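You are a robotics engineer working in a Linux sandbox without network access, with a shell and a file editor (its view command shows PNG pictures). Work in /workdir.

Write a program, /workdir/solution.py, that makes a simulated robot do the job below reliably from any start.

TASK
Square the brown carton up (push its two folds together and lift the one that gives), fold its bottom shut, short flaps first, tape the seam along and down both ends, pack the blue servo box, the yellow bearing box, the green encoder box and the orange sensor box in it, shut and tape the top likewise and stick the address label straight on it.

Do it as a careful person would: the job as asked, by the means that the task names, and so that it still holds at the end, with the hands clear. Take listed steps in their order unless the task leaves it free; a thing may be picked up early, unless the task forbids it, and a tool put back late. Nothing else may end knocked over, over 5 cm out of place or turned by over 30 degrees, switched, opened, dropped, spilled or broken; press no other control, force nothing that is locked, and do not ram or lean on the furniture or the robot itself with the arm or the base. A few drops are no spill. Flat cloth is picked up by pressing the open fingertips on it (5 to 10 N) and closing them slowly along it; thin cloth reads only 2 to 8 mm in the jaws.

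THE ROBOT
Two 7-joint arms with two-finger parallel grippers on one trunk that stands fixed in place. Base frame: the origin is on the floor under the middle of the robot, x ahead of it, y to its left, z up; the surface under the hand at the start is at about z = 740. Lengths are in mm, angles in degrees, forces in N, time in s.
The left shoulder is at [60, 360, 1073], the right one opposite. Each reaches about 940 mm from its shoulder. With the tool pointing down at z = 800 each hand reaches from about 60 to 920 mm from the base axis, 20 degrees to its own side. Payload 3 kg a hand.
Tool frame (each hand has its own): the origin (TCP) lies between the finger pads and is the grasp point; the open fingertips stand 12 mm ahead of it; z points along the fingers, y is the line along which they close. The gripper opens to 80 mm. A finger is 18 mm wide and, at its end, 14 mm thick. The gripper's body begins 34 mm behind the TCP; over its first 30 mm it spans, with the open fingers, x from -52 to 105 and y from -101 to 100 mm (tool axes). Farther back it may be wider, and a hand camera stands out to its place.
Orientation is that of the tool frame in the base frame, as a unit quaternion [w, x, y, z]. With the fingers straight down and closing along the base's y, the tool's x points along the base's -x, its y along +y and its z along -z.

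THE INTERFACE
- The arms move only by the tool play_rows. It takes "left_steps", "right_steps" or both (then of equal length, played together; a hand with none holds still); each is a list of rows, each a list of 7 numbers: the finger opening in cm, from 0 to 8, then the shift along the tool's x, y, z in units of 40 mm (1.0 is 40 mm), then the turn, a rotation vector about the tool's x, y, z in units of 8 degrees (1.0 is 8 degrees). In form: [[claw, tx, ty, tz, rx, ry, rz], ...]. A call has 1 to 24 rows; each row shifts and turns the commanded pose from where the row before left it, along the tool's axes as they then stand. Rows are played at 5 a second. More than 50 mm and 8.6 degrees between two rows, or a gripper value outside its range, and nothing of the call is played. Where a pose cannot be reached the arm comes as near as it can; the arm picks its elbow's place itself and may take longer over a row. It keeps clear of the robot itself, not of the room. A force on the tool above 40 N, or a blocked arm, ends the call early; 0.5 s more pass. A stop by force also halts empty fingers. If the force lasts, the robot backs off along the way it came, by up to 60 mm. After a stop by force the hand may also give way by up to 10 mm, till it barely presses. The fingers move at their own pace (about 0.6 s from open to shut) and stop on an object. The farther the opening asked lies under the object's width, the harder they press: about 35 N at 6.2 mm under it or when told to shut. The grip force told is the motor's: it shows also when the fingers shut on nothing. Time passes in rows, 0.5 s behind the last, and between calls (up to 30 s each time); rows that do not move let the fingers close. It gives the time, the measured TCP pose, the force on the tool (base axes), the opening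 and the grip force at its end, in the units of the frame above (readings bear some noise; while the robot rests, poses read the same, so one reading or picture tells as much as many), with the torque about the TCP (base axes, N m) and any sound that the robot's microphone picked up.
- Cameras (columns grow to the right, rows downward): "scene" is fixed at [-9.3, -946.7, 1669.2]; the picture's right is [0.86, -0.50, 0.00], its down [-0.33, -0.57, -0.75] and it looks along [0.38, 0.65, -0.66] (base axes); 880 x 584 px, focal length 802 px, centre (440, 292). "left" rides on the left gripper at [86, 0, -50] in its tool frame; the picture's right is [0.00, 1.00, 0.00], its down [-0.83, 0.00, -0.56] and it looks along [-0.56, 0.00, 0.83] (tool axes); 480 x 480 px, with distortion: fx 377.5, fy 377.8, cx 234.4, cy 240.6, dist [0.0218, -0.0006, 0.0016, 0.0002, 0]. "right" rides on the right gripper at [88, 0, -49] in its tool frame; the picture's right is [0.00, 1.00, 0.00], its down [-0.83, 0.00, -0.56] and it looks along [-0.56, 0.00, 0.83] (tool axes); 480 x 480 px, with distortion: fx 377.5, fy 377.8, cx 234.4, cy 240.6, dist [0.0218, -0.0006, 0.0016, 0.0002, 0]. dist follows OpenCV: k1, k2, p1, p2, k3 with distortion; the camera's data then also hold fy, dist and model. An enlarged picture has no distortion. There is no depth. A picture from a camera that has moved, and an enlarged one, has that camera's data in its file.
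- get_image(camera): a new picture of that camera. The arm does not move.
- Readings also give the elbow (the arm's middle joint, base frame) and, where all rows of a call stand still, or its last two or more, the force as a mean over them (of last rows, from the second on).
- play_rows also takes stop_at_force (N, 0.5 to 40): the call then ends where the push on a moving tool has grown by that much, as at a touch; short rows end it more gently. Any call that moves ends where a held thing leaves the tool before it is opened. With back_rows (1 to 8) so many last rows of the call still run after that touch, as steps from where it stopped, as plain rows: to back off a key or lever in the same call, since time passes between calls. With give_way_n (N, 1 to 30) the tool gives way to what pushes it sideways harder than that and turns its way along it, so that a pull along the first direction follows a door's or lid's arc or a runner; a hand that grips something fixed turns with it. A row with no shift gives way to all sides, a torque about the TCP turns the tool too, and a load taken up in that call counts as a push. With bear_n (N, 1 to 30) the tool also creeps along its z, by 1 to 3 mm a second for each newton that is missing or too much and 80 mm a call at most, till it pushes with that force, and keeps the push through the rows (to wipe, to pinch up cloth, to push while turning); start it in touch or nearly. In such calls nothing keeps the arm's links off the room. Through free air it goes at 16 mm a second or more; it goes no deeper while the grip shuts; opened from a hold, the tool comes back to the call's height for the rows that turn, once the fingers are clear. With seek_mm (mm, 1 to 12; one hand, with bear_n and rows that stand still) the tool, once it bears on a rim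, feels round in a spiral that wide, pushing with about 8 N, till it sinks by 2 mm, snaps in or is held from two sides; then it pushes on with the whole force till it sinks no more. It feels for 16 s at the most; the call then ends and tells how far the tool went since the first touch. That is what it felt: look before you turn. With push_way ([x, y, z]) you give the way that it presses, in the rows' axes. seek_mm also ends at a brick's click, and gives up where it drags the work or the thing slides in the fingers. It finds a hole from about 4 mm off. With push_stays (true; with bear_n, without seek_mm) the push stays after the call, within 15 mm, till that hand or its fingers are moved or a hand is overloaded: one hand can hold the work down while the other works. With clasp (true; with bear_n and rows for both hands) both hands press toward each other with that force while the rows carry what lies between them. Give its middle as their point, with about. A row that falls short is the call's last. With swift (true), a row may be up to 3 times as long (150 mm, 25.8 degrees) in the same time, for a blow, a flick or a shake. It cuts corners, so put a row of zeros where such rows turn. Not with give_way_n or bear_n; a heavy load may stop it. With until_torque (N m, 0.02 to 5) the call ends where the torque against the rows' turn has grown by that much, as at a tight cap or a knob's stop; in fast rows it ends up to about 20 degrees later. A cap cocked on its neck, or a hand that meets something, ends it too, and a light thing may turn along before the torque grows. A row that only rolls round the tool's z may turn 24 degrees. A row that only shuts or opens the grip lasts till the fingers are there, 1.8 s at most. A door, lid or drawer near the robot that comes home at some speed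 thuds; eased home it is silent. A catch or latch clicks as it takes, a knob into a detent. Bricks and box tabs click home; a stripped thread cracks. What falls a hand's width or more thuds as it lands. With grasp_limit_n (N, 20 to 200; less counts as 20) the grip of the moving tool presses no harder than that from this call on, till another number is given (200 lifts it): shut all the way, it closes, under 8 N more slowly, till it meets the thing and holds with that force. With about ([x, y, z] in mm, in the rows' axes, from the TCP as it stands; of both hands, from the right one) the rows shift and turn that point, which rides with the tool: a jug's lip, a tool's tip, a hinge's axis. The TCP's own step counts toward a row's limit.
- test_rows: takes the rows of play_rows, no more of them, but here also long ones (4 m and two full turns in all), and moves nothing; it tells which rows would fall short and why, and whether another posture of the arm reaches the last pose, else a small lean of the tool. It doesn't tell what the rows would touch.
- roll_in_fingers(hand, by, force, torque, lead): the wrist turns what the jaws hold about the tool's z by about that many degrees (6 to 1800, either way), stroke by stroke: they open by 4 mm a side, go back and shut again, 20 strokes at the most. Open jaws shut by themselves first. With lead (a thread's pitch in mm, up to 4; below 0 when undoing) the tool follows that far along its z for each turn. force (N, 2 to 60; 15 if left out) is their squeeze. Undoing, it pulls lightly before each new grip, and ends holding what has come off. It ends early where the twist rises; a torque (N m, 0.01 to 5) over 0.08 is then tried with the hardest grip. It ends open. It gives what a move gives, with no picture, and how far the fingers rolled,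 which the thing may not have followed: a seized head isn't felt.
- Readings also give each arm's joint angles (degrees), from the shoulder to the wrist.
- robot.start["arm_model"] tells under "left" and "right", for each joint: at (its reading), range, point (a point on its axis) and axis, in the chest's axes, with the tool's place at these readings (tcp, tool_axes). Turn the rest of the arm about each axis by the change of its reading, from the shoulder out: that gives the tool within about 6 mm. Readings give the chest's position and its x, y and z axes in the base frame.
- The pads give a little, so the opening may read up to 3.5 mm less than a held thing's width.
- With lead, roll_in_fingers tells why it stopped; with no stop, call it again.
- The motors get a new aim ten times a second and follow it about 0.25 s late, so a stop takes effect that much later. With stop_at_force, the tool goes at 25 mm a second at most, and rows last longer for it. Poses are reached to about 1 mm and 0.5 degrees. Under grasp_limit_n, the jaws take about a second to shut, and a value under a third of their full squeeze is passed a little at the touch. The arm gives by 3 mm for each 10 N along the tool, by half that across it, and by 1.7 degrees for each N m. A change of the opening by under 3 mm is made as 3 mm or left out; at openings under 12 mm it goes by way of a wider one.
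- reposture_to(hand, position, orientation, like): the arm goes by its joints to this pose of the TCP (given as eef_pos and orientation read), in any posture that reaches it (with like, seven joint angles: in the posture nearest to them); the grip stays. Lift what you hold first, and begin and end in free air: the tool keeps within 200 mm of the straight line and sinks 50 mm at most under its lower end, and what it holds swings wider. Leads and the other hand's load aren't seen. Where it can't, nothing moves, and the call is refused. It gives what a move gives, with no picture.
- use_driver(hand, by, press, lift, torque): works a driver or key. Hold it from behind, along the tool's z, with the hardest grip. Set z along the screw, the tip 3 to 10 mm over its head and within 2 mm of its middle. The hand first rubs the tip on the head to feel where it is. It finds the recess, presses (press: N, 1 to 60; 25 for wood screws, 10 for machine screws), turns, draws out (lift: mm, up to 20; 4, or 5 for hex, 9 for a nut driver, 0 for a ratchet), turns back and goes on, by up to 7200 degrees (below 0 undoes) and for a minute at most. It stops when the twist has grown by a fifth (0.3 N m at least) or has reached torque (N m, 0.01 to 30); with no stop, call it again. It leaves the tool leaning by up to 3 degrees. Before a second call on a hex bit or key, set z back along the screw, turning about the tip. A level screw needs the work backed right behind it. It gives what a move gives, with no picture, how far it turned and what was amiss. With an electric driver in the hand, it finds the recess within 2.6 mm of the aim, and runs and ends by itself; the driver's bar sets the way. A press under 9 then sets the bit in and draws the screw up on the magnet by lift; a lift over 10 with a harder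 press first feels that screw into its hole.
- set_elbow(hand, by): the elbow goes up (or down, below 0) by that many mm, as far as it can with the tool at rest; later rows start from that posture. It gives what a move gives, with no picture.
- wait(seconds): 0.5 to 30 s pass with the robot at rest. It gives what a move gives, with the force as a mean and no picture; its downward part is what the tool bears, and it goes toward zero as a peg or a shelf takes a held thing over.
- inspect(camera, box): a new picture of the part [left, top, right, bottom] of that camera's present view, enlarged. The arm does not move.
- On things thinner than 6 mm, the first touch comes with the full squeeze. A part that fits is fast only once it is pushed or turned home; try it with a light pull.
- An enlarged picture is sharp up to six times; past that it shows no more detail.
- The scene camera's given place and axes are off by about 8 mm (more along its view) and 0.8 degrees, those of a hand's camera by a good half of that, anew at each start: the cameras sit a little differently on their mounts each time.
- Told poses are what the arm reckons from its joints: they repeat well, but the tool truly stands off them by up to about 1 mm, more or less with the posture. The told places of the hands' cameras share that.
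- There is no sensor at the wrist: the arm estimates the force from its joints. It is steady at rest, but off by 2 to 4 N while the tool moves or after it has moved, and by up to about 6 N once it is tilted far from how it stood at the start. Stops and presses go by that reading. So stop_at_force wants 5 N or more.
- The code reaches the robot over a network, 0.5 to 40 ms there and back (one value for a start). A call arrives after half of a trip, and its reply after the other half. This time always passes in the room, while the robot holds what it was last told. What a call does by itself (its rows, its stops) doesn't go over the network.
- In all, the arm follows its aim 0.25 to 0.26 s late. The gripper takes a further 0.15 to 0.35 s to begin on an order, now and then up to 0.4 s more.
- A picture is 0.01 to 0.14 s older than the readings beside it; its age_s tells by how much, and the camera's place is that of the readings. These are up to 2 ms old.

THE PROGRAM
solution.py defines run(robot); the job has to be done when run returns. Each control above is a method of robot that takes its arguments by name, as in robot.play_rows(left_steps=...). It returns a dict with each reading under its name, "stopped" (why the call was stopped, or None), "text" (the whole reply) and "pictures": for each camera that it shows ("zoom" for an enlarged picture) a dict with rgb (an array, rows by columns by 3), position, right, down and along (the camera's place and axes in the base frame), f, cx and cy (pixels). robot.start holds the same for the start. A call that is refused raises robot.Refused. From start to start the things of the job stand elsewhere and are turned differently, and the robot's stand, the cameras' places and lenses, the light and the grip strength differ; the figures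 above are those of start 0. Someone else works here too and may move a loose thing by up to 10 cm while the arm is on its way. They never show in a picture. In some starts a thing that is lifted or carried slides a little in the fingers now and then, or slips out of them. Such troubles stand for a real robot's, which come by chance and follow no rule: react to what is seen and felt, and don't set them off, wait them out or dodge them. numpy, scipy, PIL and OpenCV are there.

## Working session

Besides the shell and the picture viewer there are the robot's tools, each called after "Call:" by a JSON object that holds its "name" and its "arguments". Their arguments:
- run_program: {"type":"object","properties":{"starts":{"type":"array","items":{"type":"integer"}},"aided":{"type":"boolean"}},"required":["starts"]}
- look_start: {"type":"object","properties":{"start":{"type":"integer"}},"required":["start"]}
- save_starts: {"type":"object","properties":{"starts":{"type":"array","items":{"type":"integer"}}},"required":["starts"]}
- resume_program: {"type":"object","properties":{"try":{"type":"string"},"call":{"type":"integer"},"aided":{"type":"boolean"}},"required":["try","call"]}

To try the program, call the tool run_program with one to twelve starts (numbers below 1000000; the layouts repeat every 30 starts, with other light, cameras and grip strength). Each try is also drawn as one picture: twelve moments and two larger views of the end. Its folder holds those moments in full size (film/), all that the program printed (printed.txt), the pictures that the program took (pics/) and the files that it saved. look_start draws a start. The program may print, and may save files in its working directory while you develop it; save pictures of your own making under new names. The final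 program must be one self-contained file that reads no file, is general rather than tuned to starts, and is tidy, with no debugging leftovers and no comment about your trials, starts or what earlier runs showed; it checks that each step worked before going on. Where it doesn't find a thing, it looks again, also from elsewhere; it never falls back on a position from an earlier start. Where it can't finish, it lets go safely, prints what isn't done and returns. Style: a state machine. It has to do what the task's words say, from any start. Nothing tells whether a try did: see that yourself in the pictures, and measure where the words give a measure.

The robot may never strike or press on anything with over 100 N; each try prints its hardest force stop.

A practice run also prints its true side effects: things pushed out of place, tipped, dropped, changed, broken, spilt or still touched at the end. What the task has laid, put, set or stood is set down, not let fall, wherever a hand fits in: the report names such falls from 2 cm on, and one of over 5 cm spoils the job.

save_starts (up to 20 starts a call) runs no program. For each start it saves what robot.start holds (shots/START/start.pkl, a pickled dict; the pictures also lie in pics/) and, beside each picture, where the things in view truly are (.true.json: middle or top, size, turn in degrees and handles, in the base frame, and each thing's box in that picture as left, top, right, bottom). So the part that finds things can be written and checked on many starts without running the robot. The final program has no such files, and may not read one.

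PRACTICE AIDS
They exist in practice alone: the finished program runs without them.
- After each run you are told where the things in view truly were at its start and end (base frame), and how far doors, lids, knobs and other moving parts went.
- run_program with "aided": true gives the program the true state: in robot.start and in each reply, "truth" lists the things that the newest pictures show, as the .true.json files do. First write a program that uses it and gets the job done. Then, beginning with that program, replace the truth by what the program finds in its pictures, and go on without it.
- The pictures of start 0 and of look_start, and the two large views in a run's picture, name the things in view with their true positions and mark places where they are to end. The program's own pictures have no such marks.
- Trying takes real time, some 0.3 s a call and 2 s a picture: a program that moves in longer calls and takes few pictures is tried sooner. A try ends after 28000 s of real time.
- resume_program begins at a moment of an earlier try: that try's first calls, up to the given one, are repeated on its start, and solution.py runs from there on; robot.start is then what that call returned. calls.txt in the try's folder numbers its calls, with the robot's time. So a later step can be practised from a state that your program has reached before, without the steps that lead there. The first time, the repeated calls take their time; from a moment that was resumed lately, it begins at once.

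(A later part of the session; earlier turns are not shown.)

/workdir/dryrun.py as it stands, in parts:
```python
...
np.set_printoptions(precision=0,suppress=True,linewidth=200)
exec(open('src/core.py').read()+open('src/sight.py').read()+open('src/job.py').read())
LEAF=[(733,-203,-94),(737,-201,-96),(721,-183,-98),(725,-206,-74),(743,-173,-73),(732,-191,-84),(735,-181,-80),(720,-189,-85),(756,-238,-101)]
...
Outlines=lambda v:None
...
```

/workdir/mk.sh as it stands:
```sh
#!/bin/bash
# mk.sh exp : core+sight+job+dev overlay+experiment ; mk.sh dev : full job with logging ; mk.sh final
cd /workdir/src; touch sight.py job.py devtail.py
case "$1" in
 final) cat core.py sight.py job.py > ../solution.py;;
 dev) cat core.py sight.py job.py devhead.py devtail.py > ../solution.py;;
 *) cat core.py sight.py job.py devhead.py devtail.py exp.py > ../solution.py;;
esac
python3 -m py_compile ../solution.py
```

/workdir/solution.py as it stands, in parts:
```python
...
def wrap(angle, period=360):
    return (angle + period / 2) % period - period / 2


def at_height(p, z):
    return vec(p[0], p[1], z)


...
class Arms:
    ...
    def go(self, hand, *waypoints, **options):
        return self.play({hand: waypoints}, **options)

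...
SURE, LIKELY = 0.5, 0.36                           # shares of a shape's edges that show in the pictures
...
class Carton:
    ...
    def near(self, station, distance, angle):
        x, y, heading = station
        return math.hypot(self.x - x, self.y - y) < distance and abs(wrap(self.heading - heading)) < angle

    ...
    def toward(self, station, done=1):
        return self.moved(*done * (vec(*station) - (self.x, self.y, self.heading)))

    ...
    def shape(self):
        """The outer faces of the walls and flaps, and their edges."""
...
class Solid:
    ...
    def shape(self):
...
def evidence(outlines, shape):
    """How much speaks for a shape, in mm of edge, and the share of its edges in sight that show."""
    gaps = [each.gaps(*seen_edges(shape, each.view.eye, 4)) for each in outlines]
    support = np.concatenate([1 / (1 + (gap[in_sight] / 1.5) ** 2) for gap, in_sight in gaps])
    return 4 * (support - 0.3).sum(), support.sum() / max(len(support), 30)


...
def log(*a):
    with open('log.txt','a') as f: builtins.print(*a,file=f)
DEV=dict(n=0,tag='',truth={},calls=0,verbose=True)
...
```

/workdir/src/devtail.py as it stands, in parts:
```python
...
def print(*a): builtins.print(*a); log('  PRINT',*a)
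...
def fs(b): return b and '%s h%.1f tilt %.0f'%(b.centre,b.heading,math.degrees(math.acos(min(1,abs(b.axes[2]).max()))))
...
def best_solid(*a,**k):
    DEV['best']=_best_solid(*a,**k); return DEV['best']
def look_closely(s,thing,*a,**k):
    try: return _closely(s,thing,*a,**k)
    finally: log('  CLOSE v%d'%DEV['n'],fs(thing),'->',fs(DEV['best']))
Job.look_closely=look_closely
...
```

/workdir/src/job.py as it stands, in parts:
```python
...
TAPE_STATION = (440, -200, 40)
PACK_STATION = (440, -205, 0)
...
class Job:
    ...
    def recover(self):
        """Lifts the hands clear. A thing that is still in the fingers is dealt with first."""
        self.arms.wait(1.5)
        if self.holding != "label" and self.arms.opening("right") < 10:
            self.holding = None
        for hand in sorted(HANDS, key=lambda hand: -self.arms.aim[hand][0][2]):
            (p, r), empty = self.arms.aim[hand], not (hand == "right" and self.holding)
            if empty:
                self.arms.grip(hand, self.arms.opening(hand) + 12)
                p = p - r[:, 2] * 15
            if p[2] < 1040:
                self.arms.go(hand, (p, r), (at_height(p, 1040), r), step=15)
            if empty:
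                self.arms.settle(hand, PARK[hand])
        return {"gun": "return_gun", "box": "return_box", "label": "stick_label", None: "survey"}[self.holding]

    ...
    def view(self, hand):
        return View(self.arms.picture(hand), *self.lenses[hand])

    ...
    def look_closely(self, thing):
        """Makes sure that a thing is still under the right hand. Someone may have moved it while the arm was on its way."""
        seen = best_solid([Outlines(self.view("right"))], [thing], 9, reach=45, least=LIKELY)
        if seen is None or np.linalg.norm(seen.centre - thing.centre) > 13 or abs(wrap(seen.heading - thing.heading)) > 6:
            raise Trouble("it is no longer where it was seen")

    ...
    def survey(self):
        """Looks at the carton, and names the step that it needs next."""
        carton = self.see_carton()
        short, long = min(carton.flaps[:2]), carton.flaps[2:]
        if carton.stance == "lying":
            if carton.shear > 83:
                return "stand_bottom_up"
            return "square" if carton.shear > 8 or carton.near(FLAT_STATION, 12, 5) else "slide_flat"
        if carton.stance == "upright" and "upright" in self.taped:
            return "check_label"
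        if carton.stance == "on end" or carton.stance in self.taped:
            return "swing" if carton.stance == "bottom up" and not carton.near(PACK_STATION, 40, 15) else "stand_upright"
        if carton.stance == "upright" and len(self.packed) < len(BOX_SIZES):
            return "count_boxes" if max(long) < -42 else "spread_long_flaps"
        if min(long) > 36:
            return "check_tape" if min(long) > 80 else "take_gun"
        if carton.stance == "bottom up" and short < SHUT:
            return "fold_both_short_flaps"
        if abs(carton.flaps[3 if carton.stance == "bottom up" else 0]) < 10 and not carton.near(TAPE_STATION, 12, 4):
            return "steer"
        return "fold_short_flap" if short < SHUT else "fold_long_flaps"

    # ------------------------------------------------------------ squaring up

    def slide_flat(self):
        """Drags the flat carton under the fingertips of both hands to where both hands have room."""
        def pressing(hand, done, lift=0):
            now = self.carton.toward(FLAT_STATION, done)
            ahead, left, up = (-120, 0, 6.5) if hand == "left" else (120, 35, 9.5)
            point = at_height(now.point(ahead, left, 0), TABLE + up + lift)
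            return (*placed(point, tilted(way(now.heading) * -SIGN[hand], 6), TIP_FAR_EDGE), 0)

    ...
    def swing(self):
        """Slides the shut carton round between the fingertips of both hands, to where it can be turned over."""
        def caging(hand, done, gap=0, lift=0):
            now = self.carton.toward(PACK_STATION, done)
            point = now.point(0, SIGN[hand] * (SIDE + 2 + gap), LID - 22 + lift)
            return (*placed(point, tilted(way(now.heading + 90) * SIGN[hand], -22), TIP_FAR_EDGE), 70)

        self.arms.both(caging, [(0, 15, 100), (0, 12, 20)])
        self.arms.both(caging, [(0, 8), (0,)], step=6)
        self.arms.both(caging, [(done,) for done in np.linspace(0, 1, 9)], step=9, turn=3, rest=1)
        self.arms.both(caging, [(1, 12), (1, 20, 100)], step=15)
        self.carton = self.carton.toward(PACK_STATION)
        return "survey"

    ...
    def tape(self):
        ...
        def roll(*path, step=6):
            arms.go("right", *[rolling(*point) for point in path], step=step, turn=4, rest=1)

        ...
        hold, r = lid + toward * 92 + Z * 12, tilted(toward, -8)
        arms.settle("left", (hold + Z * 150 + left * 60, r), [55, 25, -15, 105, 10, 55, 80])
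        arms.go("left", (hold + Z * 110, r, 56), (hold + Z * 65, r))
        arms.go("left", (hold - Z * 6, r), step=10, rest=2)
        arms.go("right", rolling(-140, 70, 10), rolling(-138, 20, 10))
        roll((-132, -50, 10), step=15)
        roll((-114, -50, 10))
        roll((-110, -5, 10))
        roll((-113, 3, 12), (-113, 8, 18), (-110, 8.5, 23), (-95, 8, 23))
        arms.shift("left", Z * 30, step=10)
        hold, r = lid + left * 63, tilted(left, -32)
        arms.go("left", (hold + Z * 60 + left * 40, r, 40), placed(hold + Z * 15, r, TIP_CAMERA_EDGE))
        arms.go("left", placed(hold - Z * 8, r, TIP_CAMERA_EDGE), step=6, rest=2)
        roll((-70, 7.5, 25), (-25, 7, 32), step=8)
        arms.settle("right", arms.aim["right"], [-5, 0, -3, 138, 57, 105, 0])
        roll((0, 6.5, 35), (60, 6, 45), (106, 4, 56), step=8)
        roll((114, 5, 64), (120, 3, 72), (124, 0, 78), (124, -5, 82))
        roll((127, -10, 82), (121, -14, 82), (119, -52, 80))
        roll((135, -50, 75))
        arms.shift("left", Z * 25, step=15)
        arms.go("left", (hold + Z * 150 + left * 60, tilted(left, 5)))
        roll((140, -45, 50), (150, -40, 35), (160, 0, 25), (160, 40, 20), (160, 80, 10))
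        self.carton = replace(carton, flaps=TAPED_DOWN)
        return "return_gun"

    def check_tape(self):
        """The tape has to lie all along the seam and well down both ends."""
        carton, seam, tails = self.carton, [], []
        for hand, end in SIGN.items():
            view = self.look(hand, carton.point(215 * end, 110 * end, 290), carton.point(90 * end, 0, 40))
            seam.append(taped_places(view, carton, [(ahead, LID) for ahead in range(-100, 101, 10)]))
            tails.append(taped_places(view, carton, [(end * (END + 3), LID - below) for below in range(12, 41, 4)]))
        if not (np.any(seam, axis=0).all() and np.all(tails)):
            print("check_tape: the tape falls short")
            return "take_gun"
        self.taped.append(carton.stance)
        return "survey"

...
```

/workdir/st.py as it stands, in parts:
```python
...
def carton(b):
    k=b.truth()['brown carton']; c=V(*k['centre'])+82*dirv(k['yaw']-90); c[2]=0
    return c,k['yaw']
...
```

```bash
cd /workdir && python3 - <<'E'
j=open('src/job.py').read()
def rep(a,b):
    global j
    assert j.count(a)==1,(a,j.count(a)); j=j.replace(a,b)
rep('''        seen = best_solid([Outlines(self.view("right"))], [thing], 9, reach=45, least=LIKELY)
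        if seen is None or np.linalg.norm(seen.centre - thing.centre) > 13 or abs(wrap(seen.heading - thing.heading)) > 6:
''','''        outlines = [Outlines(self.view("right"))]
        here, around = (evidence(outlines, best_solid(outlines, [thing], swing, reach, least=-1).shape())[1]
                        for swing, reach in ((4, 9), (9, 45)))
        if here < max(LIKELY, around - 0.2):
''')
rep('''        roll((-113, 3, 12), (-113, 8, 18), (-110, 8.5, 23), (-95, 8, 23))
''','''        roll((-113, 3, 12), (-113, 9, 17), (-111, 12.5, 21), (-106, 12, 23), (-104, 8.5, 23), (-95, 8, 23))
''')
rep('''        roll((114, 5, 64), (120, 3, 72), (124, 0, 78), (124, -5, 82))
        roll((127, -10, 82), (121, -14, 82), (119, -52, 80))
''','''        roll((114, 5, 64), (120, 3, 72), (125, 0, 78), (131, -3, 82), (132, -10, 82))
        roll((126, -12, 82), (121, -13, 82), (119, -52, 80))
''')
rep('''        if min(long) > 36:
            return "check_tape" if min(long) > 80 else "take_gun"
''','''        if min(long) > 36:
            return "check_tape" if min(long) > 80 else self.before_taping()
''')
rep('''    # ------------------------------------------------------------ squaring up
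''','''    def before_taping(self):
        return "take_gun" if self.carton.near(TAPE_STATION, 22, 8) else "swing"

    # ------------------------------------------------------------ squaring up
''')
rep('''            print("check_tape: the tape falls short")
            return "take_gun"
''','''            print("check_tape: the tape falls short")
            return self.before_taping()
''')
rep('''        """Slides the shut carton round between the fingertips of both hands, to where it can be turned over."""
        def caging(hand, done, gap=0, lift=0):
            now = self.carton.toward(PACK_STATION, done)
''','''        """Slides the shut carton round between the fingertips of both hands, to where it is taped or turned over."""
        station = PACK_STATION if self.carton.stance in self.taped else TAPE_STATION

        def caging(hand, done, gap=0, lift=0):
            now = self.carton.toward(station, done)
''')
rep('''        self.carton = self.carton.toward(PACK_STATION)
''','''        self.carton = self.carton.toward(station)
''')
rep('''            if p[2] < 1040:
                self.arms.go(hand, (p, r), (at_height(p, 1040), r), step=15)
''','''            clear = min(p[2] + 110, 1150) if self.holding == "gun" and not empty else 1040
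            if p[2] < clear:
                self.arms.go(hand, (p, r), (at_height(p, clear), r), step=15)
''')
open('src/job.py','w').write(j)
d=open('src/devtail.py').read()
d=d.replace("finally: log('  CLOSE v%d'%DEV['n'],fs(thing),'->',fs(DEV['best']))","finally: log('  CLOSE v%d'%DEV['n'],fs(thing),'->',fs(DEV['best']))")
open('src/devtail.py','w').write(d)
E
./mk.sh dev && echo "MAX_RECOVER=9" >> solution.py; cat dryrun.py | head -70; grep -n "pick_box\|BOX\|PRINT\|CLOSE" runs/065_start22/log.txt | cut -c1-190 | sed -n 1,200p | grep -n -A28 -B10 "left the tool" | head -70
```

```text
import dry,sys,traceback,builtins
from dry import *
PAR['lim']=.005
np.set_printoptions(precision=0,suppress=True,linewidth=200)
exec(open('src/core.py').read()+open('src/sight.py').read()+open('src/job.py').read())
LEAF=[(733,-203,-94),(737,-201,-96),(721,-183,-98),(725,-206,-74),(743,-173,-73),(732,-191,-84),(735,-181,-80),(720,-189,-85),(756,-238,-101)]
def seg(a,b,n,r): return [np.r_[a+(b-a)*t,r] for t in np.linspace(0,1,n)]
def body(h,q,op):
    p,R,P,A=fk(h,q); T=lambda *v:p+R@vec(*v)
    arm=seg(P[1],P[3],5,62)+seg(P[3]-50*A[3],P[3]+50*A[3],2,60)+seg(P[3],P[5],7,55)+seg(P[5]-55*A[5],P[5]+55*A[5],3,52)+seg(T(0,0,-150),T(0,0,-245),3,48)
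    hand=[x for z in(-54,-88) for x in seg(T(0,-80,z),T(0,80,z),7,21)]+seg(T(100,-8,-55),T(100,8,-55),2,19)+seg(T(-36,0,-72),T(-36,0,-82),2,17)
    fing=[x for s in(-1,1) for x in seg(T(0,s*(op/2+7),3),T(0,s*(op/2+12),-30),3,9)]
    return np.array(arm),np.array(hand),np.array(fing)
def gun(h,q):
    if h!='right' or not(STATE[0]=='tape' and robot.op[h]<25): return np.zeros((0,4))
    p,R=fk(h,q)[:2]; T=lambda *g:p+R@GUN_GRIP[1].T@(vec(*g)-vec(5.5,0,0)-GUN_GRIP[0])
    return np.array(seg(T(-50,0,0),T(60,0,0),5,14)+[np.r_[T(130+37*cosd(a),26+37*sind(a),z),18] for a in range(0,360,45) for z in(-10,10)]+seg(T(235,-34,-13),T(235,-34,13),2,13))
def shoulder(h,q):
    G=gun(h,q)
    if not len(G): return 999
    p,R,P,A=fk(h,q); S=np.array(seg(P[1]-70*A[1],P[1]+70*A[1],7,60)+seg(P[1]-Z*250,P[1],6,62)+seg(P[1],P[3],5,62))
    return (np.linalg.norm(G[:,None,:3]-S[None,:,:3],axis=2)-G[:,None,3]-S[None,:,3]).min()
def boxd(S,c,R,half):
    d=np.abs((S[:,:3]-c)@R)-half; return (np.linalg.norm(np.maximum(d,0),axis=1)+np.minimum(d.max(1),0)-S[:,3]).min()
def leaf(S):
    out=[]
    for x,y,yaw in LEAF:
        u=way(yaw); w=np.cross(Z,u); e=Z*cosd(30)+w*sind(30); out.append(boxd(S,vec(x,y,740)-102*w+e*153,np.column_stack([u,e,np.cross(u,e)]),vec(210,153,1)))
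    return min(out)
def cartond(S,c):
    if c.stance=='lying': return boxd(S,c.centre,rot(Z,c.heading),vec(110+80*abs(cosd(c.shear)),131,c.centre[2]-740))
    if c.stance=='on end': return boxd(S,c.centre+way(c.heading)*39,rot(Z,c.heading),vec(92,84,114))
    up=51+81*max(cosd(f) for f in c.flaps); lo=c.centre[2]-740
    return boxd(S,c.centre+Z*(up-lo)/2,rot(Z,c.heading),vec(114,84,(up+lo)/2))
robot=Dry(int(sys.argv[2]) if len(sys.argv)>2 else 1); job=Job(robot); ONLY=sys.argv[1].split(',') if len(sys.argv)>1 and sys.argv[1] else None
STATE=['']
def report(hs,what,carton):
    tr=robot.trace[:]; robot.trace.clear()
    if ONLY and STATE[0] not in ONLY or not tr: return
    who=[f for f in traceback.extract_stack()[:-2] if f.name not in('go','both','shift','play','<lambda>','glide')][-1]
    for h in hs:
        o=[k for k in HANDS if k!=h][0]; m={}
        for t in tr[::2]+tr[-1:]:
            a,b,f=body(h,t[h],robot.op[h]); S=np.r_[a,b,f,gun(h,t[h])]; O=np.concatenate(body(o,t[o],robot.op[o])); AB=np.r_[a[5:],b]
            v=dict(butt=shoulder(h,t[h]),lim=np.minimum(t[h]-LO,HI-t[h]).min(),arms=(np.linalg.norm(S[:,None,:3]-O[None,:,:3],axis=2)-S[:,None,3]-O[None,:,3]).min(),leaf=leaf(S),gun=boxd(AB,vec(470,-515,769),np.eye(3),vec(150,75,29)),board=boxd(AB,vec(385,135,765),np.eye(3),vec(105,120,25)),feed=boxd(AB,vec(595,120,778),np.eye(3),vec(95,100,38)),table=(AB[:,2]-AB[:,3]).min()-740,carton=cartond(S,carton))
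            for k in v: m[k]=min(m.get(k,1e9),v[k])
        e=np.linalg.norm(fk(h,robot.q[h])[0]-job.arms.aim[h][0]); q=robot.q[h]
        lim=dict(butt=60,lim=10,arms=60,leaf=20,gun=15,board=15,feed=15,table=15,carton=25)
        bad=' '.join('%s=%d'%(k,m[k]) for k in m if m[k]<lim[k] and (k!='carton' or what=='S' or who.name in('aim_camera',)))+(' ERR %.0f'%e if e>2 else '')+(' DRIFT' if abs(q[2])>62 else '')
        if bad or ONLY: builtins.print('  %s:%d'%(who.name,who.lineno),what+h[0],job.arms.aim[h][0],'q',np.round(q).astype(int).tolist(),bad)
_p,_s=Arms.play,Arms.settle
def play(s,paths,*a,**k): r=_p(s,paths,*a,**k); report(paths,'',job.carton); return r
def settle(s,h,*a,**k): _s(s,h,*a,**k); report([h],'S',job.carton)
Arms.play,Arms.settle=play,settle
Job.view=lambda s,h:None
_step=Job.step
def step(s,st):
    if st!='survey': builtins.print('==',st,'t=%d'%robot.t)
    STATE[0]=st; SEEN.add(st); return _step(s,st)
Job.step=step
import os
ENV=lambda k,d:[float(x) for x in os.environ.get(k,d).split(',')]
mount_errors=lambda v:({h:np.zeros(6) for h in HANDS},999)
colour_gains=lambda v:1
Outlines=lambda v:None
CARTON=ENV('CARTON','400,-190,-110'); job.carton=job.last_seen=Carton('lying',*CARTON,2)
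find_carton=lambda v,g:g[0]
G=ENV('GUN','440,-535,5')
find_gun=lambda v:replace(gun_model(),centre=vec(G[0],G[1],769)-88*way(G[2])-17.5*way(G[2]+90),axes=rot(Z,G[2]))
SL=dict(blue=(-45,47),green=(-45,-37),orange=(49,-37),yellow=(49,48)); B=ENV('BOARD','385,135,-92')
4-281:  BOX v42 blue [431.2 196.3 767.7] h96.1 tilt 0 0.86 | true [430.0, 195.0, 769.0] h-84.0 tilt 0
5-282:  BOX v42 orange [356.1  92.6 765.7] h-84.1 tilt 1 0.88 | true [355.0, 91.0, 767.0] h-84.0 tilt 0
6-283:  BOX v42 yellow [441.5 101.8 761.6] h-83.7 tilt 0 0.84 | true [440.0, 101.0, 763.0] h-84.0 tilt 0
7-284:520.7 pick_box:1222 Sr [346 187 978] e [ 0.2 -0.3  0.2] F [-0.4  0.3  0.4] op 79.9 q [77, 13, -11, 121, -48, 38, -82]
8-285:522.2 pick_box:1223 r [346 187 838] e [-0.5 -0.2 -0.5] F [0.5 1.  0.7] op 79.9 q [79, 30, -15, 118, -60, 26, -65]
9-286:  CLOSE v43 [345.6 187.1 764.5] h-83.8 tilt 0 -> [342.2 187.1 764.5] h-83.8 tilt 0
10-287:523.4 pick_box:1225 r [346 187 813] e [-0.  -0.2 -0.4] F [-1.4  1.6  0.6] op 79.9 q [80, 34, -15, 117, -62, 25, -62]
11-288:525.7 pick_box:1226 r [346 187 778] e [ 0.1 -0.3 -0.3] F [-0.2  1.8  0.8] op 79.9 q [80, 39, -16, 115, -64, 23, -58]
12-289:527.2 pick_box:1229 Gr [346 187 778] e [ 0.1 -0.3 -0.3] F [-0.2  1.7  0.9] op 61.7 gf 25.6 q [80, 39, -16, 115, -64, 23, -58]
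13-292:528.8 pick_box:1233 r [346 186 838] e [0. 0. 0.] F [ 0.   1.2 -1. ] op 53.8 q [78, 30, -14, 118, -60, 27, -65]
14:293:  PRINT pick_box: stopped in row 4 (right hand): the held thing left the tool; the commanded pose is now the measured one
15-314:  BOX v48 green None  | true [346.0, 186.0, 766.0] h-85.0 tilt 0
16-315:  BOX v48 blue None  | true [430.0, 195.0, 769.0] h-84.0 tilt 0
17-316:  BOX v48 orange None  | true [355.0, 91.0, 767.0] h-84.0 tilt 0
18-317:  BOX v48 yellow None  | true [440.0, 101.0, 763.0] h-84.0 tilt 0
19-318:== #34 pick_box t=567 call 255 cpu 77
20-326:  BOX v51 green [346.6 187.6 764.9] h-84.8 tilt 0 0.87 | true [346.0, 186.0, 766.0] h-85.0 tilt 0
21-327:  BOX v51 blue [431.3 196.3 767.8] h96.1 tilt 0 0.87 | true [430.0, 195.0, 769.0] h-84.0 tilt 0
22-328:  BOX v51 orange [356.1  92.3 766.1] h-84.0 tilt 0 0.88 | true [355.0, 91.0, 767.0] h-84.0 tilt 0
23-329:  BOX v51 yellow [441.5 101.8 761.8] h-83.7 tilt 1 0.84 | true [440.0, 101.0, 763.0] h-84.0 tilt 0
24-330:590.0 pick_box:1222 Sr [347 188 978] e [-0.1  0.6  0.5] F [ 0.4  0.4 -0.4] op 79.7 q [76, 14, -10, 120, -49, 39, -81]
25-331:591.5 pick_box:1223 r [347 188 838] e [-0.  -0.3 -0.6] F [-0.3  0.2  1. ] op 79.7 q [78, 30, -14, 118, -60, 28, -65]
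26-332:  CLOSE v52 [346.6 187.6 764.9] h-84.8 tilt 0 -> [342.8 188.  764.9] h-84.8 tilt 0
27-333:592.5 pick_box:1225 r [347 188 813] e [ 0.3  0.2 -0. ] F [-0.1  1.4  1.4] op 79.7 q [78, 34, -14, 116, -62, 26, -62]
28-336:594.1 pick_box:1226 r [347 188 798] e [0. 0. 0.] F [0.5 0.6 1.9] op 79.7 q [78, 36, -14, 116, -62, 26, -61]
29-337:  PRINT pick_box: something is in the way of the fingers
30-358:  BOX v57 green None  | true [331.0, 160.0, 766.0] h-85.0 tilt 0
31-359:  BOX v57 blue None  | true [430.0, 195.0, 769.0] h-84.0 tilt 0
32-360:  BOX v57 orange None  | true [355.0, 91.0, 767.0] h-84.0 tilt 0
33-361:  BOX v57 yellow None  | true [440.0, 101.0, 763.0] h-84.0 tilt 0
34-362:== #38 pick_box t=632 call 292 cpu 94
35-370:  BOX v60 green [331.8 160.9 765.5] h-85.5 tilt 0 0.80 | true [331.0, 160.0, 766.0] h-85.0 tilt 0
36-371:  BOX v60 blue [431.1 196.1 768.3] h-84.0 tilt 0 0.86 | true [430.0, 195.0, 769.0] h-84.0 tilt 0
37-372:  BOX v60 orange [356.1  92.3 766.5] h-84.0 tilt 1 0.88 | true [355.0, 91.0, 767.0] h-84.0 tilt 0
38-373:  BOX v60 yellow [441.3 101.7 762.3] h-83.9 tilt 1 0.84 | true [440.0, 101.0, 763.0] h-84.0 tilt 0
39-374:660.9 pick_box:1222 Sr [332 161 978] e [ 0.3 -0.2  0.3] F [ 2.5  0.6 -1.5] op 79.7 q [71, 32, -4, 86, -13, 94, -25]
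40-375:662.5 pick_box:1223 r [332 161 838] e [ 0.3 -0.  -0.4] F [1.8 1.4 0.5] op 79.7 q [69, 43, -2, 89, -14, 80, -21]
41-376:  CLOSE v61 [331.8 160.9 765.5] h-85.5 tilt 0 -> [330.6 163.5 765.5] h-85.5 tilt 0
42-377:664.0 pick_box:1225 r [332 161 813] e [ 0.1  0.2 -0.1] F [1.2 1.7 0.2] op 63.8 q [69, 45, -2, 88, -14, 78, -21]
```

```bash
cd /workdir && sed -i 's/^mount_errors=lambda v:/mount_errors=lambda *v:/' dryrun.py && sed -n 70,100p dryrun.py && timeout 500 python3 dryrun.py tape 2>&1 | grep -v "^==" | head -48
```

```text
SL=dict(blue=(-45,47),green=(-45,-37),orange=(49,-37),yellow=(49,48)); B=ENV('BOARD','385,135,-92')
BOXES={n:replace(box_model(n),centre=vec(B[0],B[1],749+BOX_SIZES[n][2]/2)+way(B[2])*SL[n][0]+way(B[2]+90)*SL[n][1],axes=rot(Z,B[2])) for n in SL}
find_box=lambda v,n:BOXES[n]
L=ENV('LABEL','555,110,0')
SEEN=set()
find_label=lambda v,z,r:Solid(vec(L[0],L[1],z[2]),rot(Z,L[2] if z[2]==FEEDER_TOP else job.carton.heading),vec(75,50,.1),[]) if z[2]==FEEDER_TOP or 'stick_label' in SEEN else None
best_solid=lambda o,seeds,*a,**k:seeds[0]
taped_places=lambda v,c,p:np.ones(len(p),bool)
_grip=Arms.grip
def grip(s,h,op,**k):
    robot.held={'take_gun':21,'pick_box':WIDTH[0]}.get(STATE[0],0)*(op==0)
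    return _grip(s,h,op,**k)
Arms.grip=grip
WIDTH=[0]; _grips=Job.grips
def grips(s,b):
    g=_grips(s,b); WIDTH[0]=g[0][2]; builtins.print('   grip',[n for n in b if b[n] is g[0][0]],'side %.0f width %.0f'%g[0][1:]); return g
Job.grips=grips
_down=Job.set_box_down
def set_down(s,pose):
    _down(s,pose); n=[n for n in BOXES if tuple(BOX_SIZES[n])==tuple(s.box[0].size)][0]; BOXES[n]=replace(BOXES[n],centre=pose[0]-Z*(BOX_SIZES[n][2]/2-BOX_DEPTH))
Job.set_box_down=set_down
if __name__=='__main__':
    if os.environ.get('FROM'):
        exec(os.environ['FROM'])
    else: job.run()
    print('t=%d'%robot.t)
Traceback (most recent call last):
  File "/workdir/dryrun.py", line 94, in <module>
    else: job.run()
          ~~~~~~~^^
  File "<string>", line 735, in run
  File "/workdir/dryrun.py", line 59, in step
    STATE[0]=st; SEEN.add(st); return _step(s,st)
                                      ~~~~~^^^^^^
  File "<string>", line 745, in step
  File "<string>", line 1117, in take_gun
  File "<string>", line 797, in look_closely
  File "<string>", line 797, in <genexpr>
  File "<string>", line 550, in evidence
AttributeError: 'NoneType' object has no attribute 'gaps'
```

Call:
{"name": "run_program", "arguments": {"starts": [26,28,29,3,16,34,35,36,37,38], "aided": true}}

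```text
start 26: the program ran to its end; ended at 1311 s after 626 calls; force stops 0; side effects: none; picture: runs/066_start26/film.png
truly, at the start (base frame, mm): blue servo box middle [426.0, 167.0, 769.0], turned -77.0 degrees; brown carton inside top [394.0, -157.0, 823.0], turned -77.0 degrees; yellow bearing box middle [447.0, 74.0, 763.0], turned -77.0 degrees; green encoder box middle [342.0, 148.0, 766.0], turned -77.0 degrees; orange sensor box middle [363.0, 55.0, 767.0], turned -77.0 degrees; address label middle [583.0, 122.0, 815.0], turned -76.0 degrees; label feeder middle [627.0, 133.0, 777.0], turned -76.0 degrees; picking board middle [389.0, 112.0, 744.0], turned -77.0 degrees; carton leaflet middle [735.0, -181.0, 873.0], turned -80.0 degrees; brown carton back top flap middle [562.0, -283.0, 751.0], turned to 0.0 degrees (shut 90.0, open 0.0); brown carton right top flap middle [565.0, -313.0, 745.0], turned to -0.0 degrees (shut 90.0, open 0.0); brown carton back wall middle [473.0, -303.0, 751.0], turned to 178.0 degrees (shut 90.0, open 0.0); brown carton right wall middle [480.0, -333.0, 745.0], turned to 2.0 degrees (shut 90.0, open 0.0); red hose plug middle [447.0, 492.0, 756.0], turned 0.0 degrees; brown carton left top flap middle [516.0, -99.0, 748.0], turned to 0.0 degrees (shut 90.0, open 0.0); green hose plug middle [406.0, 492.0, 756.0], turned 0.0 degrees
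truly, at the end (base frame, mm): brown carton middle [385.0, -136.0, 792.0], turned 40.0 degrees; address label middle [471.0, -244.0, 845.0], turned 130.0 degrees; red tape gun middle [464.0, -546.0, 769.0], turned -15.0 degrees; green hose plug middle [406.0, 492.0, 756.0], turned 0.0 degrees; blue hose plug middle [365.0, 492.0, 756.0], turned 0.0 degrees; red hose plug middle [447.0, 492.0, 756.0], turned 0.0 degrees; yellow hose plug middle [324.0, 492.0, 756.0], turned 0.0 degrees; brown carton left top flap middle [384.0, -244.0, 839.0], turned to 90.0 degrees (shut 90.0, open 0.0); brown carton back top flap middle [465.0, -229.0, 843.0], turned to 90.2 degrees (shut 90.0, open 0.0); hose board middle [380.0, 720.0, 744.0], turned -90.0 degrees; brown carton left wall middle [353.0, -270.0, 792.0], turned to 89.4 degrees (shut 90.0, open 0.0); brown carton back wall middle [491.0, -260.0, 792.0], turned to 90.6 degrees (shut 90.0, open 0.0); air test panel middle [563.0, 720.0, 761.0], turned -90.0 degrees; brown carton front top flap middle [411.0, -167.0, 843.0], turned to 90.3 degrees (shut 90.0, open 0.0)
truly, parts that move: brown carton back top flap turns from 90 (shut) to 0 (open) degrees: 0 at the start, -94.6 to 90.3 on the way, 90.2 at the end; brown carton right top flap turns from 90 (shut) to 0 (open) degrees: -0 at the start, -0.2 to 149 on the way, 90 at the end; brown carton back wall turns from 90 (shut) to 0 (open) degrees: 178 at the start, 45 to 178 on the way, 90.6 at the end; brown carton right wall turns from 90 (shut) to 0 (open) degrees: 2 at the start, 2 to 135 on the way, 89.4 at the end; brown carton left top flap turns from 90 (shut) to 0 (open) degrees: 0 at the start, 0 to 149.2 on the way, 90 at the end; brown carton front top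 flap turns from 90 (shut) to 0 (open) degrees: 0 at the start, -94.2 to 90.3 on the way, 90.3 at the end; brown carton back bottom flap turns from 90 (shut) to 0 (open) degrees: 0 at the start, 0 to 90.3 on the way, 90 at the end; brown carton right bottom flap turns from 90 (shut) to 0 (open) degrees: -0 at the start, -0 to 153.2 on the way, 89.7 at the end
pick_box: it is no longer where it was seen
pick_box: stopped in row 4 (right hand): the held thing left the tool; the commanded pose is now the measured one
The carton is packed, taped and labelled.

start 28: the program ran to its end; ended at 1158 s after 542 calls; force stops 0; side effects: none; picture: runs/066_start28/film.png
truly, at the start (base frame, mm): blue servo box middle [435.0, 170.0, 769.0], turned -94.0 degrees; brown carton inside top [370.0, -119.0, 823.0], turned -82.0 degrees; yellow bearing box middle [428.0, 75.0, 763.0], turned -94.0 degrees; green encoder box middle [349.0, 176.0, 766.0], turned -94.0 degrees; orange sensor box middle [342.0, 81.0, 767.0], turned -94.0 degrees; address label middle [532.0, 117.0, 815.0], turned -100.0 degrees; brown carton back top flap middle [526.0, -260.0, 751.0], turned to 0.0 degrees (shut 90.0, open 0.0); brown carton front top flap middle [504.0, -101.0, 742.0], turned to 0.0 degrees (shut 90.0, open 0.0); brown carton left top flap middle [497.0, -72.0, 748.0], turned to 0.0 degrees (shut 90.0, open 0.0); brown carton back wall middle [435.0, -272.0, 751.0], turned to 178.0 degrees (shut 90.0, open 0.0); brown carton left wall middle [410.0, -83.0, 748.0], turned to 2.0 degrees (shut 90.0, open 0.0); label feeder middle [577.0, 109.0, 777.0], turned -100.0 degrees; brown carton right top flap middle [526.0, -290.0, 745.0], turned to -0.0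 degrees (shut 90.0, open 0.0); brown carton right wall middle [439.0, -302.0, 745.0], turned to 2.0 degrees (shut 90.0, open 0.0); brown carton back bottom flap middle [344.0, -284.0, 751.0], turned to 0.0 degrees (shut 90.0, open 0.0); brown carton front bottom flap middle [323.0, -125.0, 742.0], turned to 0.0 degrees (shut 90.0, open 0.0)
truly, at the end (base frame, mm): brown carton middle [394.0, -131.0, 792.0], turned 39.0 degrees; address label middle [449.0, -256.0, 845.0], turned 129.0 degrees; red tape gun middle [445.0, -559.0, 769.0], turned 20.0 degrees; green hose plug middle [406.0, 492.0, 756.0], turned 0.0 degrees; blue hose plug middle [365.0, 492.0, 756.0], turned 0.0 degrees; red hose plug middle [447.0, 492.0, 756.0], turned 0.0 degrees; yellow hose plug middle [324.0, 492.0, 756.0], turned 0.0 degrees; brown carton left top flap middle [391.0, -238.0, 837.0], turned to 93.2 degrees (shut 90.0, open 0.0); hose board middle [380.0, 720.0, 744.0], turned -90.0 degrees; brown carton back top flap middle [474.0, -224.0, 843.0], turned to 90.2 degrees (shut 90.0, open 0.0); brown carton left wall middle [361.0, -264.0, 792.0], turned to 88.8 degrees (shut 90.0, open 0.0); brown carton back wall middle [500.0, -256.0, 792.0], turned to 91.2 degrees (shut 90.0, open 0.0); air test panel middle [563.0, 720.0, 761.0], turned -90.0 degrees
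truly, parts that move: brown carton back top flap turns from 90 (shut) to 0 (open) degrees: 0 at the start, -93.7 to 90.4 on the way, 90.2 at the end; brown carton front top flap turns from 90 (shut) to 0 (open) degrees: 0 at the start, -93.3 to 90.4 on the way, 90.4 at the end; brown carton left top flap turns from 90 (shut) to 0 (open) degrees: 0 at the start, 0 to 156.8 on the way, 93.2 at the end; brown carton back wall turns from 90 (shut) to 0 (open) degrees: 178 at the start, 45 to 178 on the way, 91.2 at the end; brown carton left wall turns from 90 (shut) to 0 (open) degrees: 2 at the start, 2 to 135 on the way, 88.8 at the end; brown carton right top flap turns from 90 (shut) to 0 (open) degrees: -0 at the start, -0 to 149.5 on the way, 91.2 at the end; brown carton right wall turns from 90 (shut) to 0 (open) degrees: 2 at the start, 2 to 135 on the way, 88.8 at the end; brown carton back bottom flap turns from 90 (shut) to 0 (open) degrees: 0 at the start, -0.1 to 90.3 on the way, 90 at the end
The carton is packed, taped and labelled.

start 29: the program ran to its end; ended at 1171 s after 542 calls; force stops 0; side effects: none; picture: runs/066_start29/film.png
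truly, at the start (base frame, mm): blue servo box middle [439.0, 174.0, 769.0], turned -98.0 degrees; brown carton inside top [366.0, -135.0, 823.0], turned -89.0 degrees; yellow bearing box middle [425.0, 80.0, 763.0], turned -98.0 degrees; green encoder box middle [353.0, 186.0, 766.0], turned -98.0 degrees; orange sensor box middle [340.0, 92.0, 767.0], turned -98.0 degrees; address label middle [549.0, 90.0, 815.0], turned -77.0 degrees; label feeder middle [593.0, 100.0, 777.0], turned -77.0 degrees; brown carton back top flap middle [504.0, -294.0, 751.0], turned to 0.0 degrees (shut 90.0, open 0.0); brown carton front top flap middle [502.0, -134.0, 742.0], turned to 0.0 degrees (shut 90.0, open 0.0); brown carton left top flap middle [498.0, -104.0, 748.0], turned to 0.0 degrees (shut 90.0, open 0.0); brown carton back wall middle [412.0, -295.0, 751.0], turned to 178.0 degrees (shut 90.0, open 0.0); brown carton right top flap middle [500.0, -324.0, 745.0], turned to -0.0 degrees (shut 90.0, open 0.0); brown carton left wall middle [410.0, -105.0, 748.0], turned to 2.0 degrees (shut 90.0, open 0.0); brown carton right wall middle [413.0, -325.0, 745.0], turned to 2.0 degrees (shut 90.0, open 0.0); carton leaflet middle [756.0, -238.0, 873.0], turned -101.0 degrees; brown carton back bottom flap middle [321.0, -296.0, 751.0], turned to 0.0 degrees (shut 90.0, open 0.0)
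truly, at the end (base frame, mm): brown carton middle [384.0, -133.0, 792.0], turned 39.0 degrees; address label middle [466.0, -241.0, 845.0], turned 130.0 degrees; red tape gun middle [438.0, -549.0, 769.0], turned -3.0 degrees; green hose plug middle [406.0, 492.0, 756.0], turned 0.0 degrees; blue hose plug middle [365.0, 492.0, 756.0], turned 0.0 degrees; red hose plug middle [447.0, 492.0, 756.0], turned 0.0 degrees; yellow hose plug middle [324.0, 492.0, 756.0], turned 0.0 degrees; brown carton left top flap middle [380.0, -240.0, 839.0], turned to 90.5 degrees (shut 90.0, open 0.0); brown carton back top flap middle [463.0, -226.0, 843.0], turned to 90.2 degrees (shut 90.0, open 0.0); hose board middle [380.0, 720.0, 744.0], turned -90.0 degrees; brown carton left wall middle [349.0, -266.0, 792.0], turned to 88.9 degrees (shut 90.0, open 0.0); brown carton back wall middle [489.0, -258.0, 792.0], turned to 91.1 degrees (shut 90.0, open 0.0)
truly, parts that move: brown carton back top flap turns from 90 (shut) to 0 (open) degrees: 0 at the start, -94 to 90.4 on the way, 90.2 at the end; brown carton front top flap turns from 90 (shut) to 0 (open) degrees: 0 at the start, -94.2 to 90.3 on the way, 90.3 at the end; brown carton left top flap turns from 90 (shut) to 0 (open) degrees: 0 at the start, 0 to 152.2 on the way, 90.5 at the end; brown carton back wall turns from 90 (shut) to 0 (open) degrees: 178 at the start, 45 to 178 on the way, 91.1 at the end; brown carton right top flap turns from 90 (shut) to 0 (open) degrees: -0 at the start, -0.1 to 152.8 on the way, 90.8 at the end; brown carton left wall turns from 90 (shut) to 0 (open) degrees: 2 at the start, 2 to 135 on the way, 88.9 at the end; brown carton right wall turns from 90 (shut) to 0 (open) degrees: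 2 at the start, 2 to 135 on the way, 88.9 at the end; brown carton back bottom flap turns from 90 (shut) to 0 (open) degrees: 0 at the start, 0 to 90.4 on the way, 90 at the end
The carton is packed, taped and labelled.

start 3: the program ran to its end; ended at 1222 s after 582 calls; force stops 0; side effects: none; picture: runs/066_start3/film.png
truly, at the start (base frame, mm): blue servo box middle [427.0, 158.0, 769.0], turned -92.0 degrees; brown carton inside top [424.0, -148.0, 823.0], turned -76.0 degrees; yellow bearing box middle [423.0, 63.0, 763.0], turned -92.0 degrees; green encoder box middle [341.0, 162.0, 766.0], turned -92.0 degrees; orange sensor box middle [338.0, 67.0, 767.0], turned -92.0 degrees; address label middle [533.0, 117.0, 815.0], turned -97.0 degrees; brown carton back wall middle [506.0, -292.0, 751.0], turned to 178.0 degrees (shut 90.0, open 0.0); brown carton right wall middle [513.0, -322.0, 745.0], turned to 2.0 degrees (shut 90.0, open 0.0); brown carton back bottom flap middle [417.0, -315.0, 751.0], turned to 0.0 degrees (shut 90.0, open 0.0); brown carton back top flap middle [594.0, -270.0, 751.0], turned to 0.0 degrees (shut 90.0, open 0.0); brown carton right bottom flap middle [428.0, -343.0, 745.0], turned to -0.0 degrees (shut 90.0, open 0.0); brown carton right top flap middle [598.0, -301.0, 745.0], turned to -0.0 degrees (shut 90.0, open 0.0); label feeder middle [578.0, 112.0, 777.0], turned -97.0 degrees; brown carton left wall middle [460.0, -108.0, 748.0], turned to 2.0 degrees (shut 90.0, open 0.0); brown carton front bottom flap middle [378.0, -160.0, 742.0], turned to 0.0 degrees (shut 90.0, open 0.0); brown carton front top flap middle [556.0, -115.0, 742.0], turned to 0.0 degrees (shut 90.0, open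 0.0)
truly, at the end (base frame, mm): brown carton middle [383.0, -136.0, 792.0], turned 39.0 degrees; address label middle [469.0, -243.0, 845.0], turned 129.0 degrees; red tape gun middle [456.0, -527.0, 769.0], turned 10.0 degrees; green hose plug middle [406.0, 492.0, 756.0], turned 0.0 degrees; blue hose plug middle [365.0, 492.0, 756.0], turned 0.0 degrees; red hose plug middle [447.0, 492.0, 756.0], turned 0.0 degrees; yellow hose plug middle [324.0, 492.0, 756.0], turned 0.0 degrees; brown carton left top flap middle [379.0, -243.0, 837.0], turned to 92.7 degrees (shut 90.0, open 0.0); brown carton back top flap middle [462.0, -230.0, 843.0], turned to 90.3 degrees (shut 90.0, open 0.0); hose board middle [380.0, 720.0, 744.0], turned -90.0 degrees; brown carton left wall middle [348.0, -269.0, 792.0], turned to 89.2 degrees (shut 90.0, open 0.0); brown carton back wall middle [487.0, -262.0, 792.0], turned to 90.8 degrees (shut 90.0, open 0.0); air test panel middle [563.0, 720.0, 761.0], turned -90.0 degrees; brown carton front top flap middle [408.0, -167.0, 843.0], turned to 90.4 degrees (shut 90.0, open 0.0)
truly, parts that move: brown carton back wall turns from 90 (shut) to 0 (open) degrees: 178 at the start, 45 to 178 on the way, 90.8 at the end; brown carton right wall turns from 90 (shut) to 0 (open) degrees: 2 at the start, 2 to 135 on the way, 89.2 at the end; brown carton back bottom flap turns from 90 (shut) to 0 (open) degrees: 0 at the start, 0 to 90.4 on the way, 90 at the end; brown carton back top flap turns from 90 (shut) to 0 (open) degrees: 0 at the start, -94.5 to 90.4 on the way, 90.3 at the end; brown carton right bottom flap turns from 90 (shut) to 0 (open) degrees: -0 at the start, -0 to 153.5 on the way, 89.7 at the end; brown carton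 right top flap turns from 90 (shut) to 0 (open) degrees: -0 at the start, -0.4 to 152 on the way, 91.4 at the end; brown carton left wall turns from 90 (shut) to 0 (open) degrees: 2 at the start, 2 to 135 on the way, 89.2 at the end; brown carton front bottom flap turns from 90 (shut) to 0 (open) degrees: 0 at the start, 0 to 90.4 on the way, 90 at the end
pick_box: stopped in row 5 (right hand): the held thing left the tool; the commanded pose is now the measured one
The carton is packed, taped and labelled.

start 16: the program ran to its end; ended at 254 s after 125 calls; force stops 6, the hardest at 48 N; side effects: none; picture: runs/066_start16/film.png
truly, at the start (base frame, mm): blue servo box middle [424.0, 152.0, 769.0], turned -91.0 degrees; brown carton inside top [392.0, -145.0, 823.0], turned -98.0 degrees; yellow bearing box middle [423.0, 57.0, 763.0], turned -91.0 degrees; green encoder box middle [338.0, 153.0, 766.0], turned -91.0 degrees; orange sensor box middle [337.0, 58.0, 767.0], turned -91.0 degrees; address label middle [521.0, 72.0, 815.0], turned -80.0 degrees; label feeder middle [566.0, 81.0, 777.0], turned -80.0 degrees; brown carton back top flap middle [503.0, -323.0, 751.0], turned to 0.0 degrees (shut 90.0, open 0.0); brown carton back wall middle [413.0, -310.0, 751.0], turned to 178.0 degrees (shut 90.0, open 0.0); brown carton front top flap middle [526.0, -165.0, 742.0], turned to 0.0 degrees (shut 90.0, open 0.0); brown carton left top flap middle [527.0, -135.0, 748.0], turned to 0.0 degrees (shut 90.0, open 0.0); brown carton left wall middle [440.0, -122.0, 748.0], turned to 2.0 degrees (shut 90.0, open 0.0); brown carton back bottom flap middle [322.0, -297.0, 751.0], turned to 0.0 degrees (shut 90.0, open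 0.0); brown carton front bottom flap middle [346.0, -139.0, 742.0], turned to 0.0 degrees (shut 90.0, open 0.0); brown carton left bottom flap middle [354.0, -110.0, 748.0], turned to 0.0 degrees (shut 90.0, open 0.0); picking board middle [376.0, 107.0, 744.0], turned -91.0 degrees
truly, at the end (base frame, mm): brown carton middle [441.0, -130.0, 742.0], turned -90.0 degrees; blue servo box middle [424.0, 152.0, 769.0], turned -91.0 degrees; brown carton inside top [397.0, -131.0, 823.0], turned -90.0 degrees; yellow bearing box middle [423.0, 57.0, 763.0], turned -91.0 degrees; green encoder box middle [338.0, 153.0, 766.0], turned -91.0 degrees; orange sensor box middle [337.0, 58.0, 767.0], turned -91.0 degrees; address label middle [521.0, 72.0, 815.0], turned -80.0 degrees; red tape gun middle [463.0, -547.0, 769.0], turned 14.0 degrees; green hose plug middle [406.0, 492.0, 756.0], turned 0.0 degrees; blue hose plug middle [365.0, 492.0, 756.0], turned 0.0 degrees; red hose plug middle [447.0, 492.0, 756.0], turned 0.0 degrees; yellow hose plug middle [324.0, 492.0, 756.0], turned 0.0 degrees; hose board middle [380.0, 720.0, 744.0], turned -90.0 degrees; brown carton right wall middle [443.0, -321.0, 745.0], turned to 2.0 degrees (shut 90.0, open 0.0); air test panel middle [563.0, 720.0, 761.0], turned -90.0 degrees; brown carton right bottom flap middle [355.0, -321.0, 745.0], turned to -0.0 degrees (shut 90.0, open 0.0)
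truly, parts that move: brown carton back top flap turns from 90 (shut) to 0 (open) degrees: 0 at the start, 0 to 0 on the way, 0 at the end; brown carton back wall turns from 90 (shut) to 0 (open) degrees: 178 at the start, 178 to 178 on the way, 178 at the end; brown carton front top flap turns from 90 (shut) to 0 (open) degrees: 0 at the start, 0 to 0.1 on the way, 0.1 at the end; brown carton left top flap turns from 90 (shut) to 0 (open) degrees: 0 at the start, 0 to 0 on the way, 0 at the end; brown carton left wall turns from 90 (shut) to 0 (open) degrees: 2 at the start, 2 to 2 on the way, 2 at the end; brown carton back bottom flap turns from 90 (shut) to 0 (open) degrees: 0 at the start, 0 to 0 on the way, 0 at the end; brown carton front bottom flap turns from 90 (shut) to 0 (open) degrees: 0 at the start, 0 to 0 on the way, 0 at the end; brown carton left bottom flap turns from 90 (shut) to 0 (open) degrees: 0 at the start, 0 to 0 on the way, 0 at the end
square: stopped in row 3 (left hand): the force on the tool passed its limit at 40 N (the readings are from after the stop); the commanded pose is now the measured one
square: stopped in row 3 (left hand): the force on the tool passed its limit at 40 N (the readings are from after the stop); the commanded pose is now the measured one
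square: stopped in row 4 (left hand): the force on the tool passed its limit at 48 N (the readings are from after the stop); the commanded pose is now the measured one
square: stopped in row 3 (left hand): the force on the tool passed its limit at 40 N (the readings are from after the stop); the commanded pose is now the measured one
square: stopped in row 3 (left hand): the force on the tool passed its limit at 40 N (the readings are from after the stop); the commanded pose is now the measured one
Gave up at 'square'. Not done: shutting and taping the bottom, packing the green box, packing the blue box, packing the orange box, packing the yellow box, shutting and taping the top, the label.

start 34: the program ran to its end; ended at 1291 s after 667 calls; force stops 3, the hardest at 40 N; side effects: sp carton front top is still touched; picture: runs/066_start34/film.png
truly, at the start (base frame, mm): blue servo box middle [421.0, 180.0, 769.0], turned -83.0 degrees; brown carton inside top [358.0, -110.0, 823.0], turned -102.0 degrees; yellow bearing box middle [433.0, 86.0, 763.0], turned -83.0 degrees; green encoder box middle [336.0, 169.0, 766.0], turned -83.0 degrees; orange sensor box middle [348.0, 75.0, 767.0], turned -83.0 degrees; address label middle [549.0, 120.0, 815.0], turned -112.0 degrees; carton leaflet middle [790.0, -194.0, 873.0], turned -91.0 degrees; label feeder middle [591.0, 103.0, 777.0], turned -112.0 degrees; picking board middle [379.0, 129.0, 744.0], turned -83.0 degrees; brown carton back top flap middle [458.0, -295.0, 751.0], turned to 0.0 degrees (shut 90.0, open 0.0); brown carton right top flap middle [447.0, -324.0, 745.0], turned to -0.0 degrees (shut 90.0, open 0.0); brown carton front top flap middle [491.0, -139.0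, 742.0], turned to 0.0 degrees (shut 90.0, open 0.0); brown carton left top flap middle [494.0, -109.0, 748.0], turned to 0.0 degrees (shut 90.0, open 0.0); red hose plug middle [447.0, 492.0, 756.0], turned 0.0 degrees; brown carton back wall middle [368.0, -276.0, 751.0], turned to 178.0 degrees (shut 90.0, open 0.0); green hose plug middle [406.0, 492.0, 756.0], turned 0.0 degrees
truly, at the end (base frame, mm): brown carton middle [442.0, -124.0, 792.0], turned -1.0 degrees; blue servo box middle [444.0, -168.0, 767.0], turned -1.0 degrees; yellow bearing box middle [442.0, -246.0, 794.0], turned 180.0 degrees; green encoder box middle [441.0, -245.0, 762.0], turned 179.0 degrees; orange sensor box middle [361.0, -33.0, 758.0], turned 142.0 degrees; address label middle [549.0, 120.0, 815.0], turned -112.0 degrees; brown carton front top flap middle [443.0, -87.0, 825.0], turned to -116.1 degrees (shut 90.0, open 0.0); brown carton left wall middle [330.0, -204.0, 792.0], turned to 89.3 degrees (shut 90.0, open 0.0); brown carton front bottom flap middle [441.0, -165.0, 742.0], turned to 90.1 degrees (shut 90.0, open 0.0); brown carton left top flap middle [330.0, -204.0, 880.0], turned to 0.0 degrees (shut 90.0, open 0.0); picking board middle [379.0, 129.0, 744.0], turned -83.0 degrees; brown carton left bottom flap middle [370.0, -204.0, 746.0], turned to 89.8 degrees (shut 90.0, open 0.0); brown carton back bottom flap middle [442.0, -247.0, 742.0], turned to 89.9 degrees (shut 90.0, open 0.0); brown carton right bottom flap middle [513.0, -208.0, 746.0], turned to 89.8 degrees (shut 90.0, open 0.0); brown carton right wall middle [553.0, -208.0, 793.0], turned to 89.3 degrees (shut 90.0, open 0.0); brown carton right top flap middle [553.0, -207.0, 880.0],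 turned to 0.2 degrees (shut 90.0, open 0.0)
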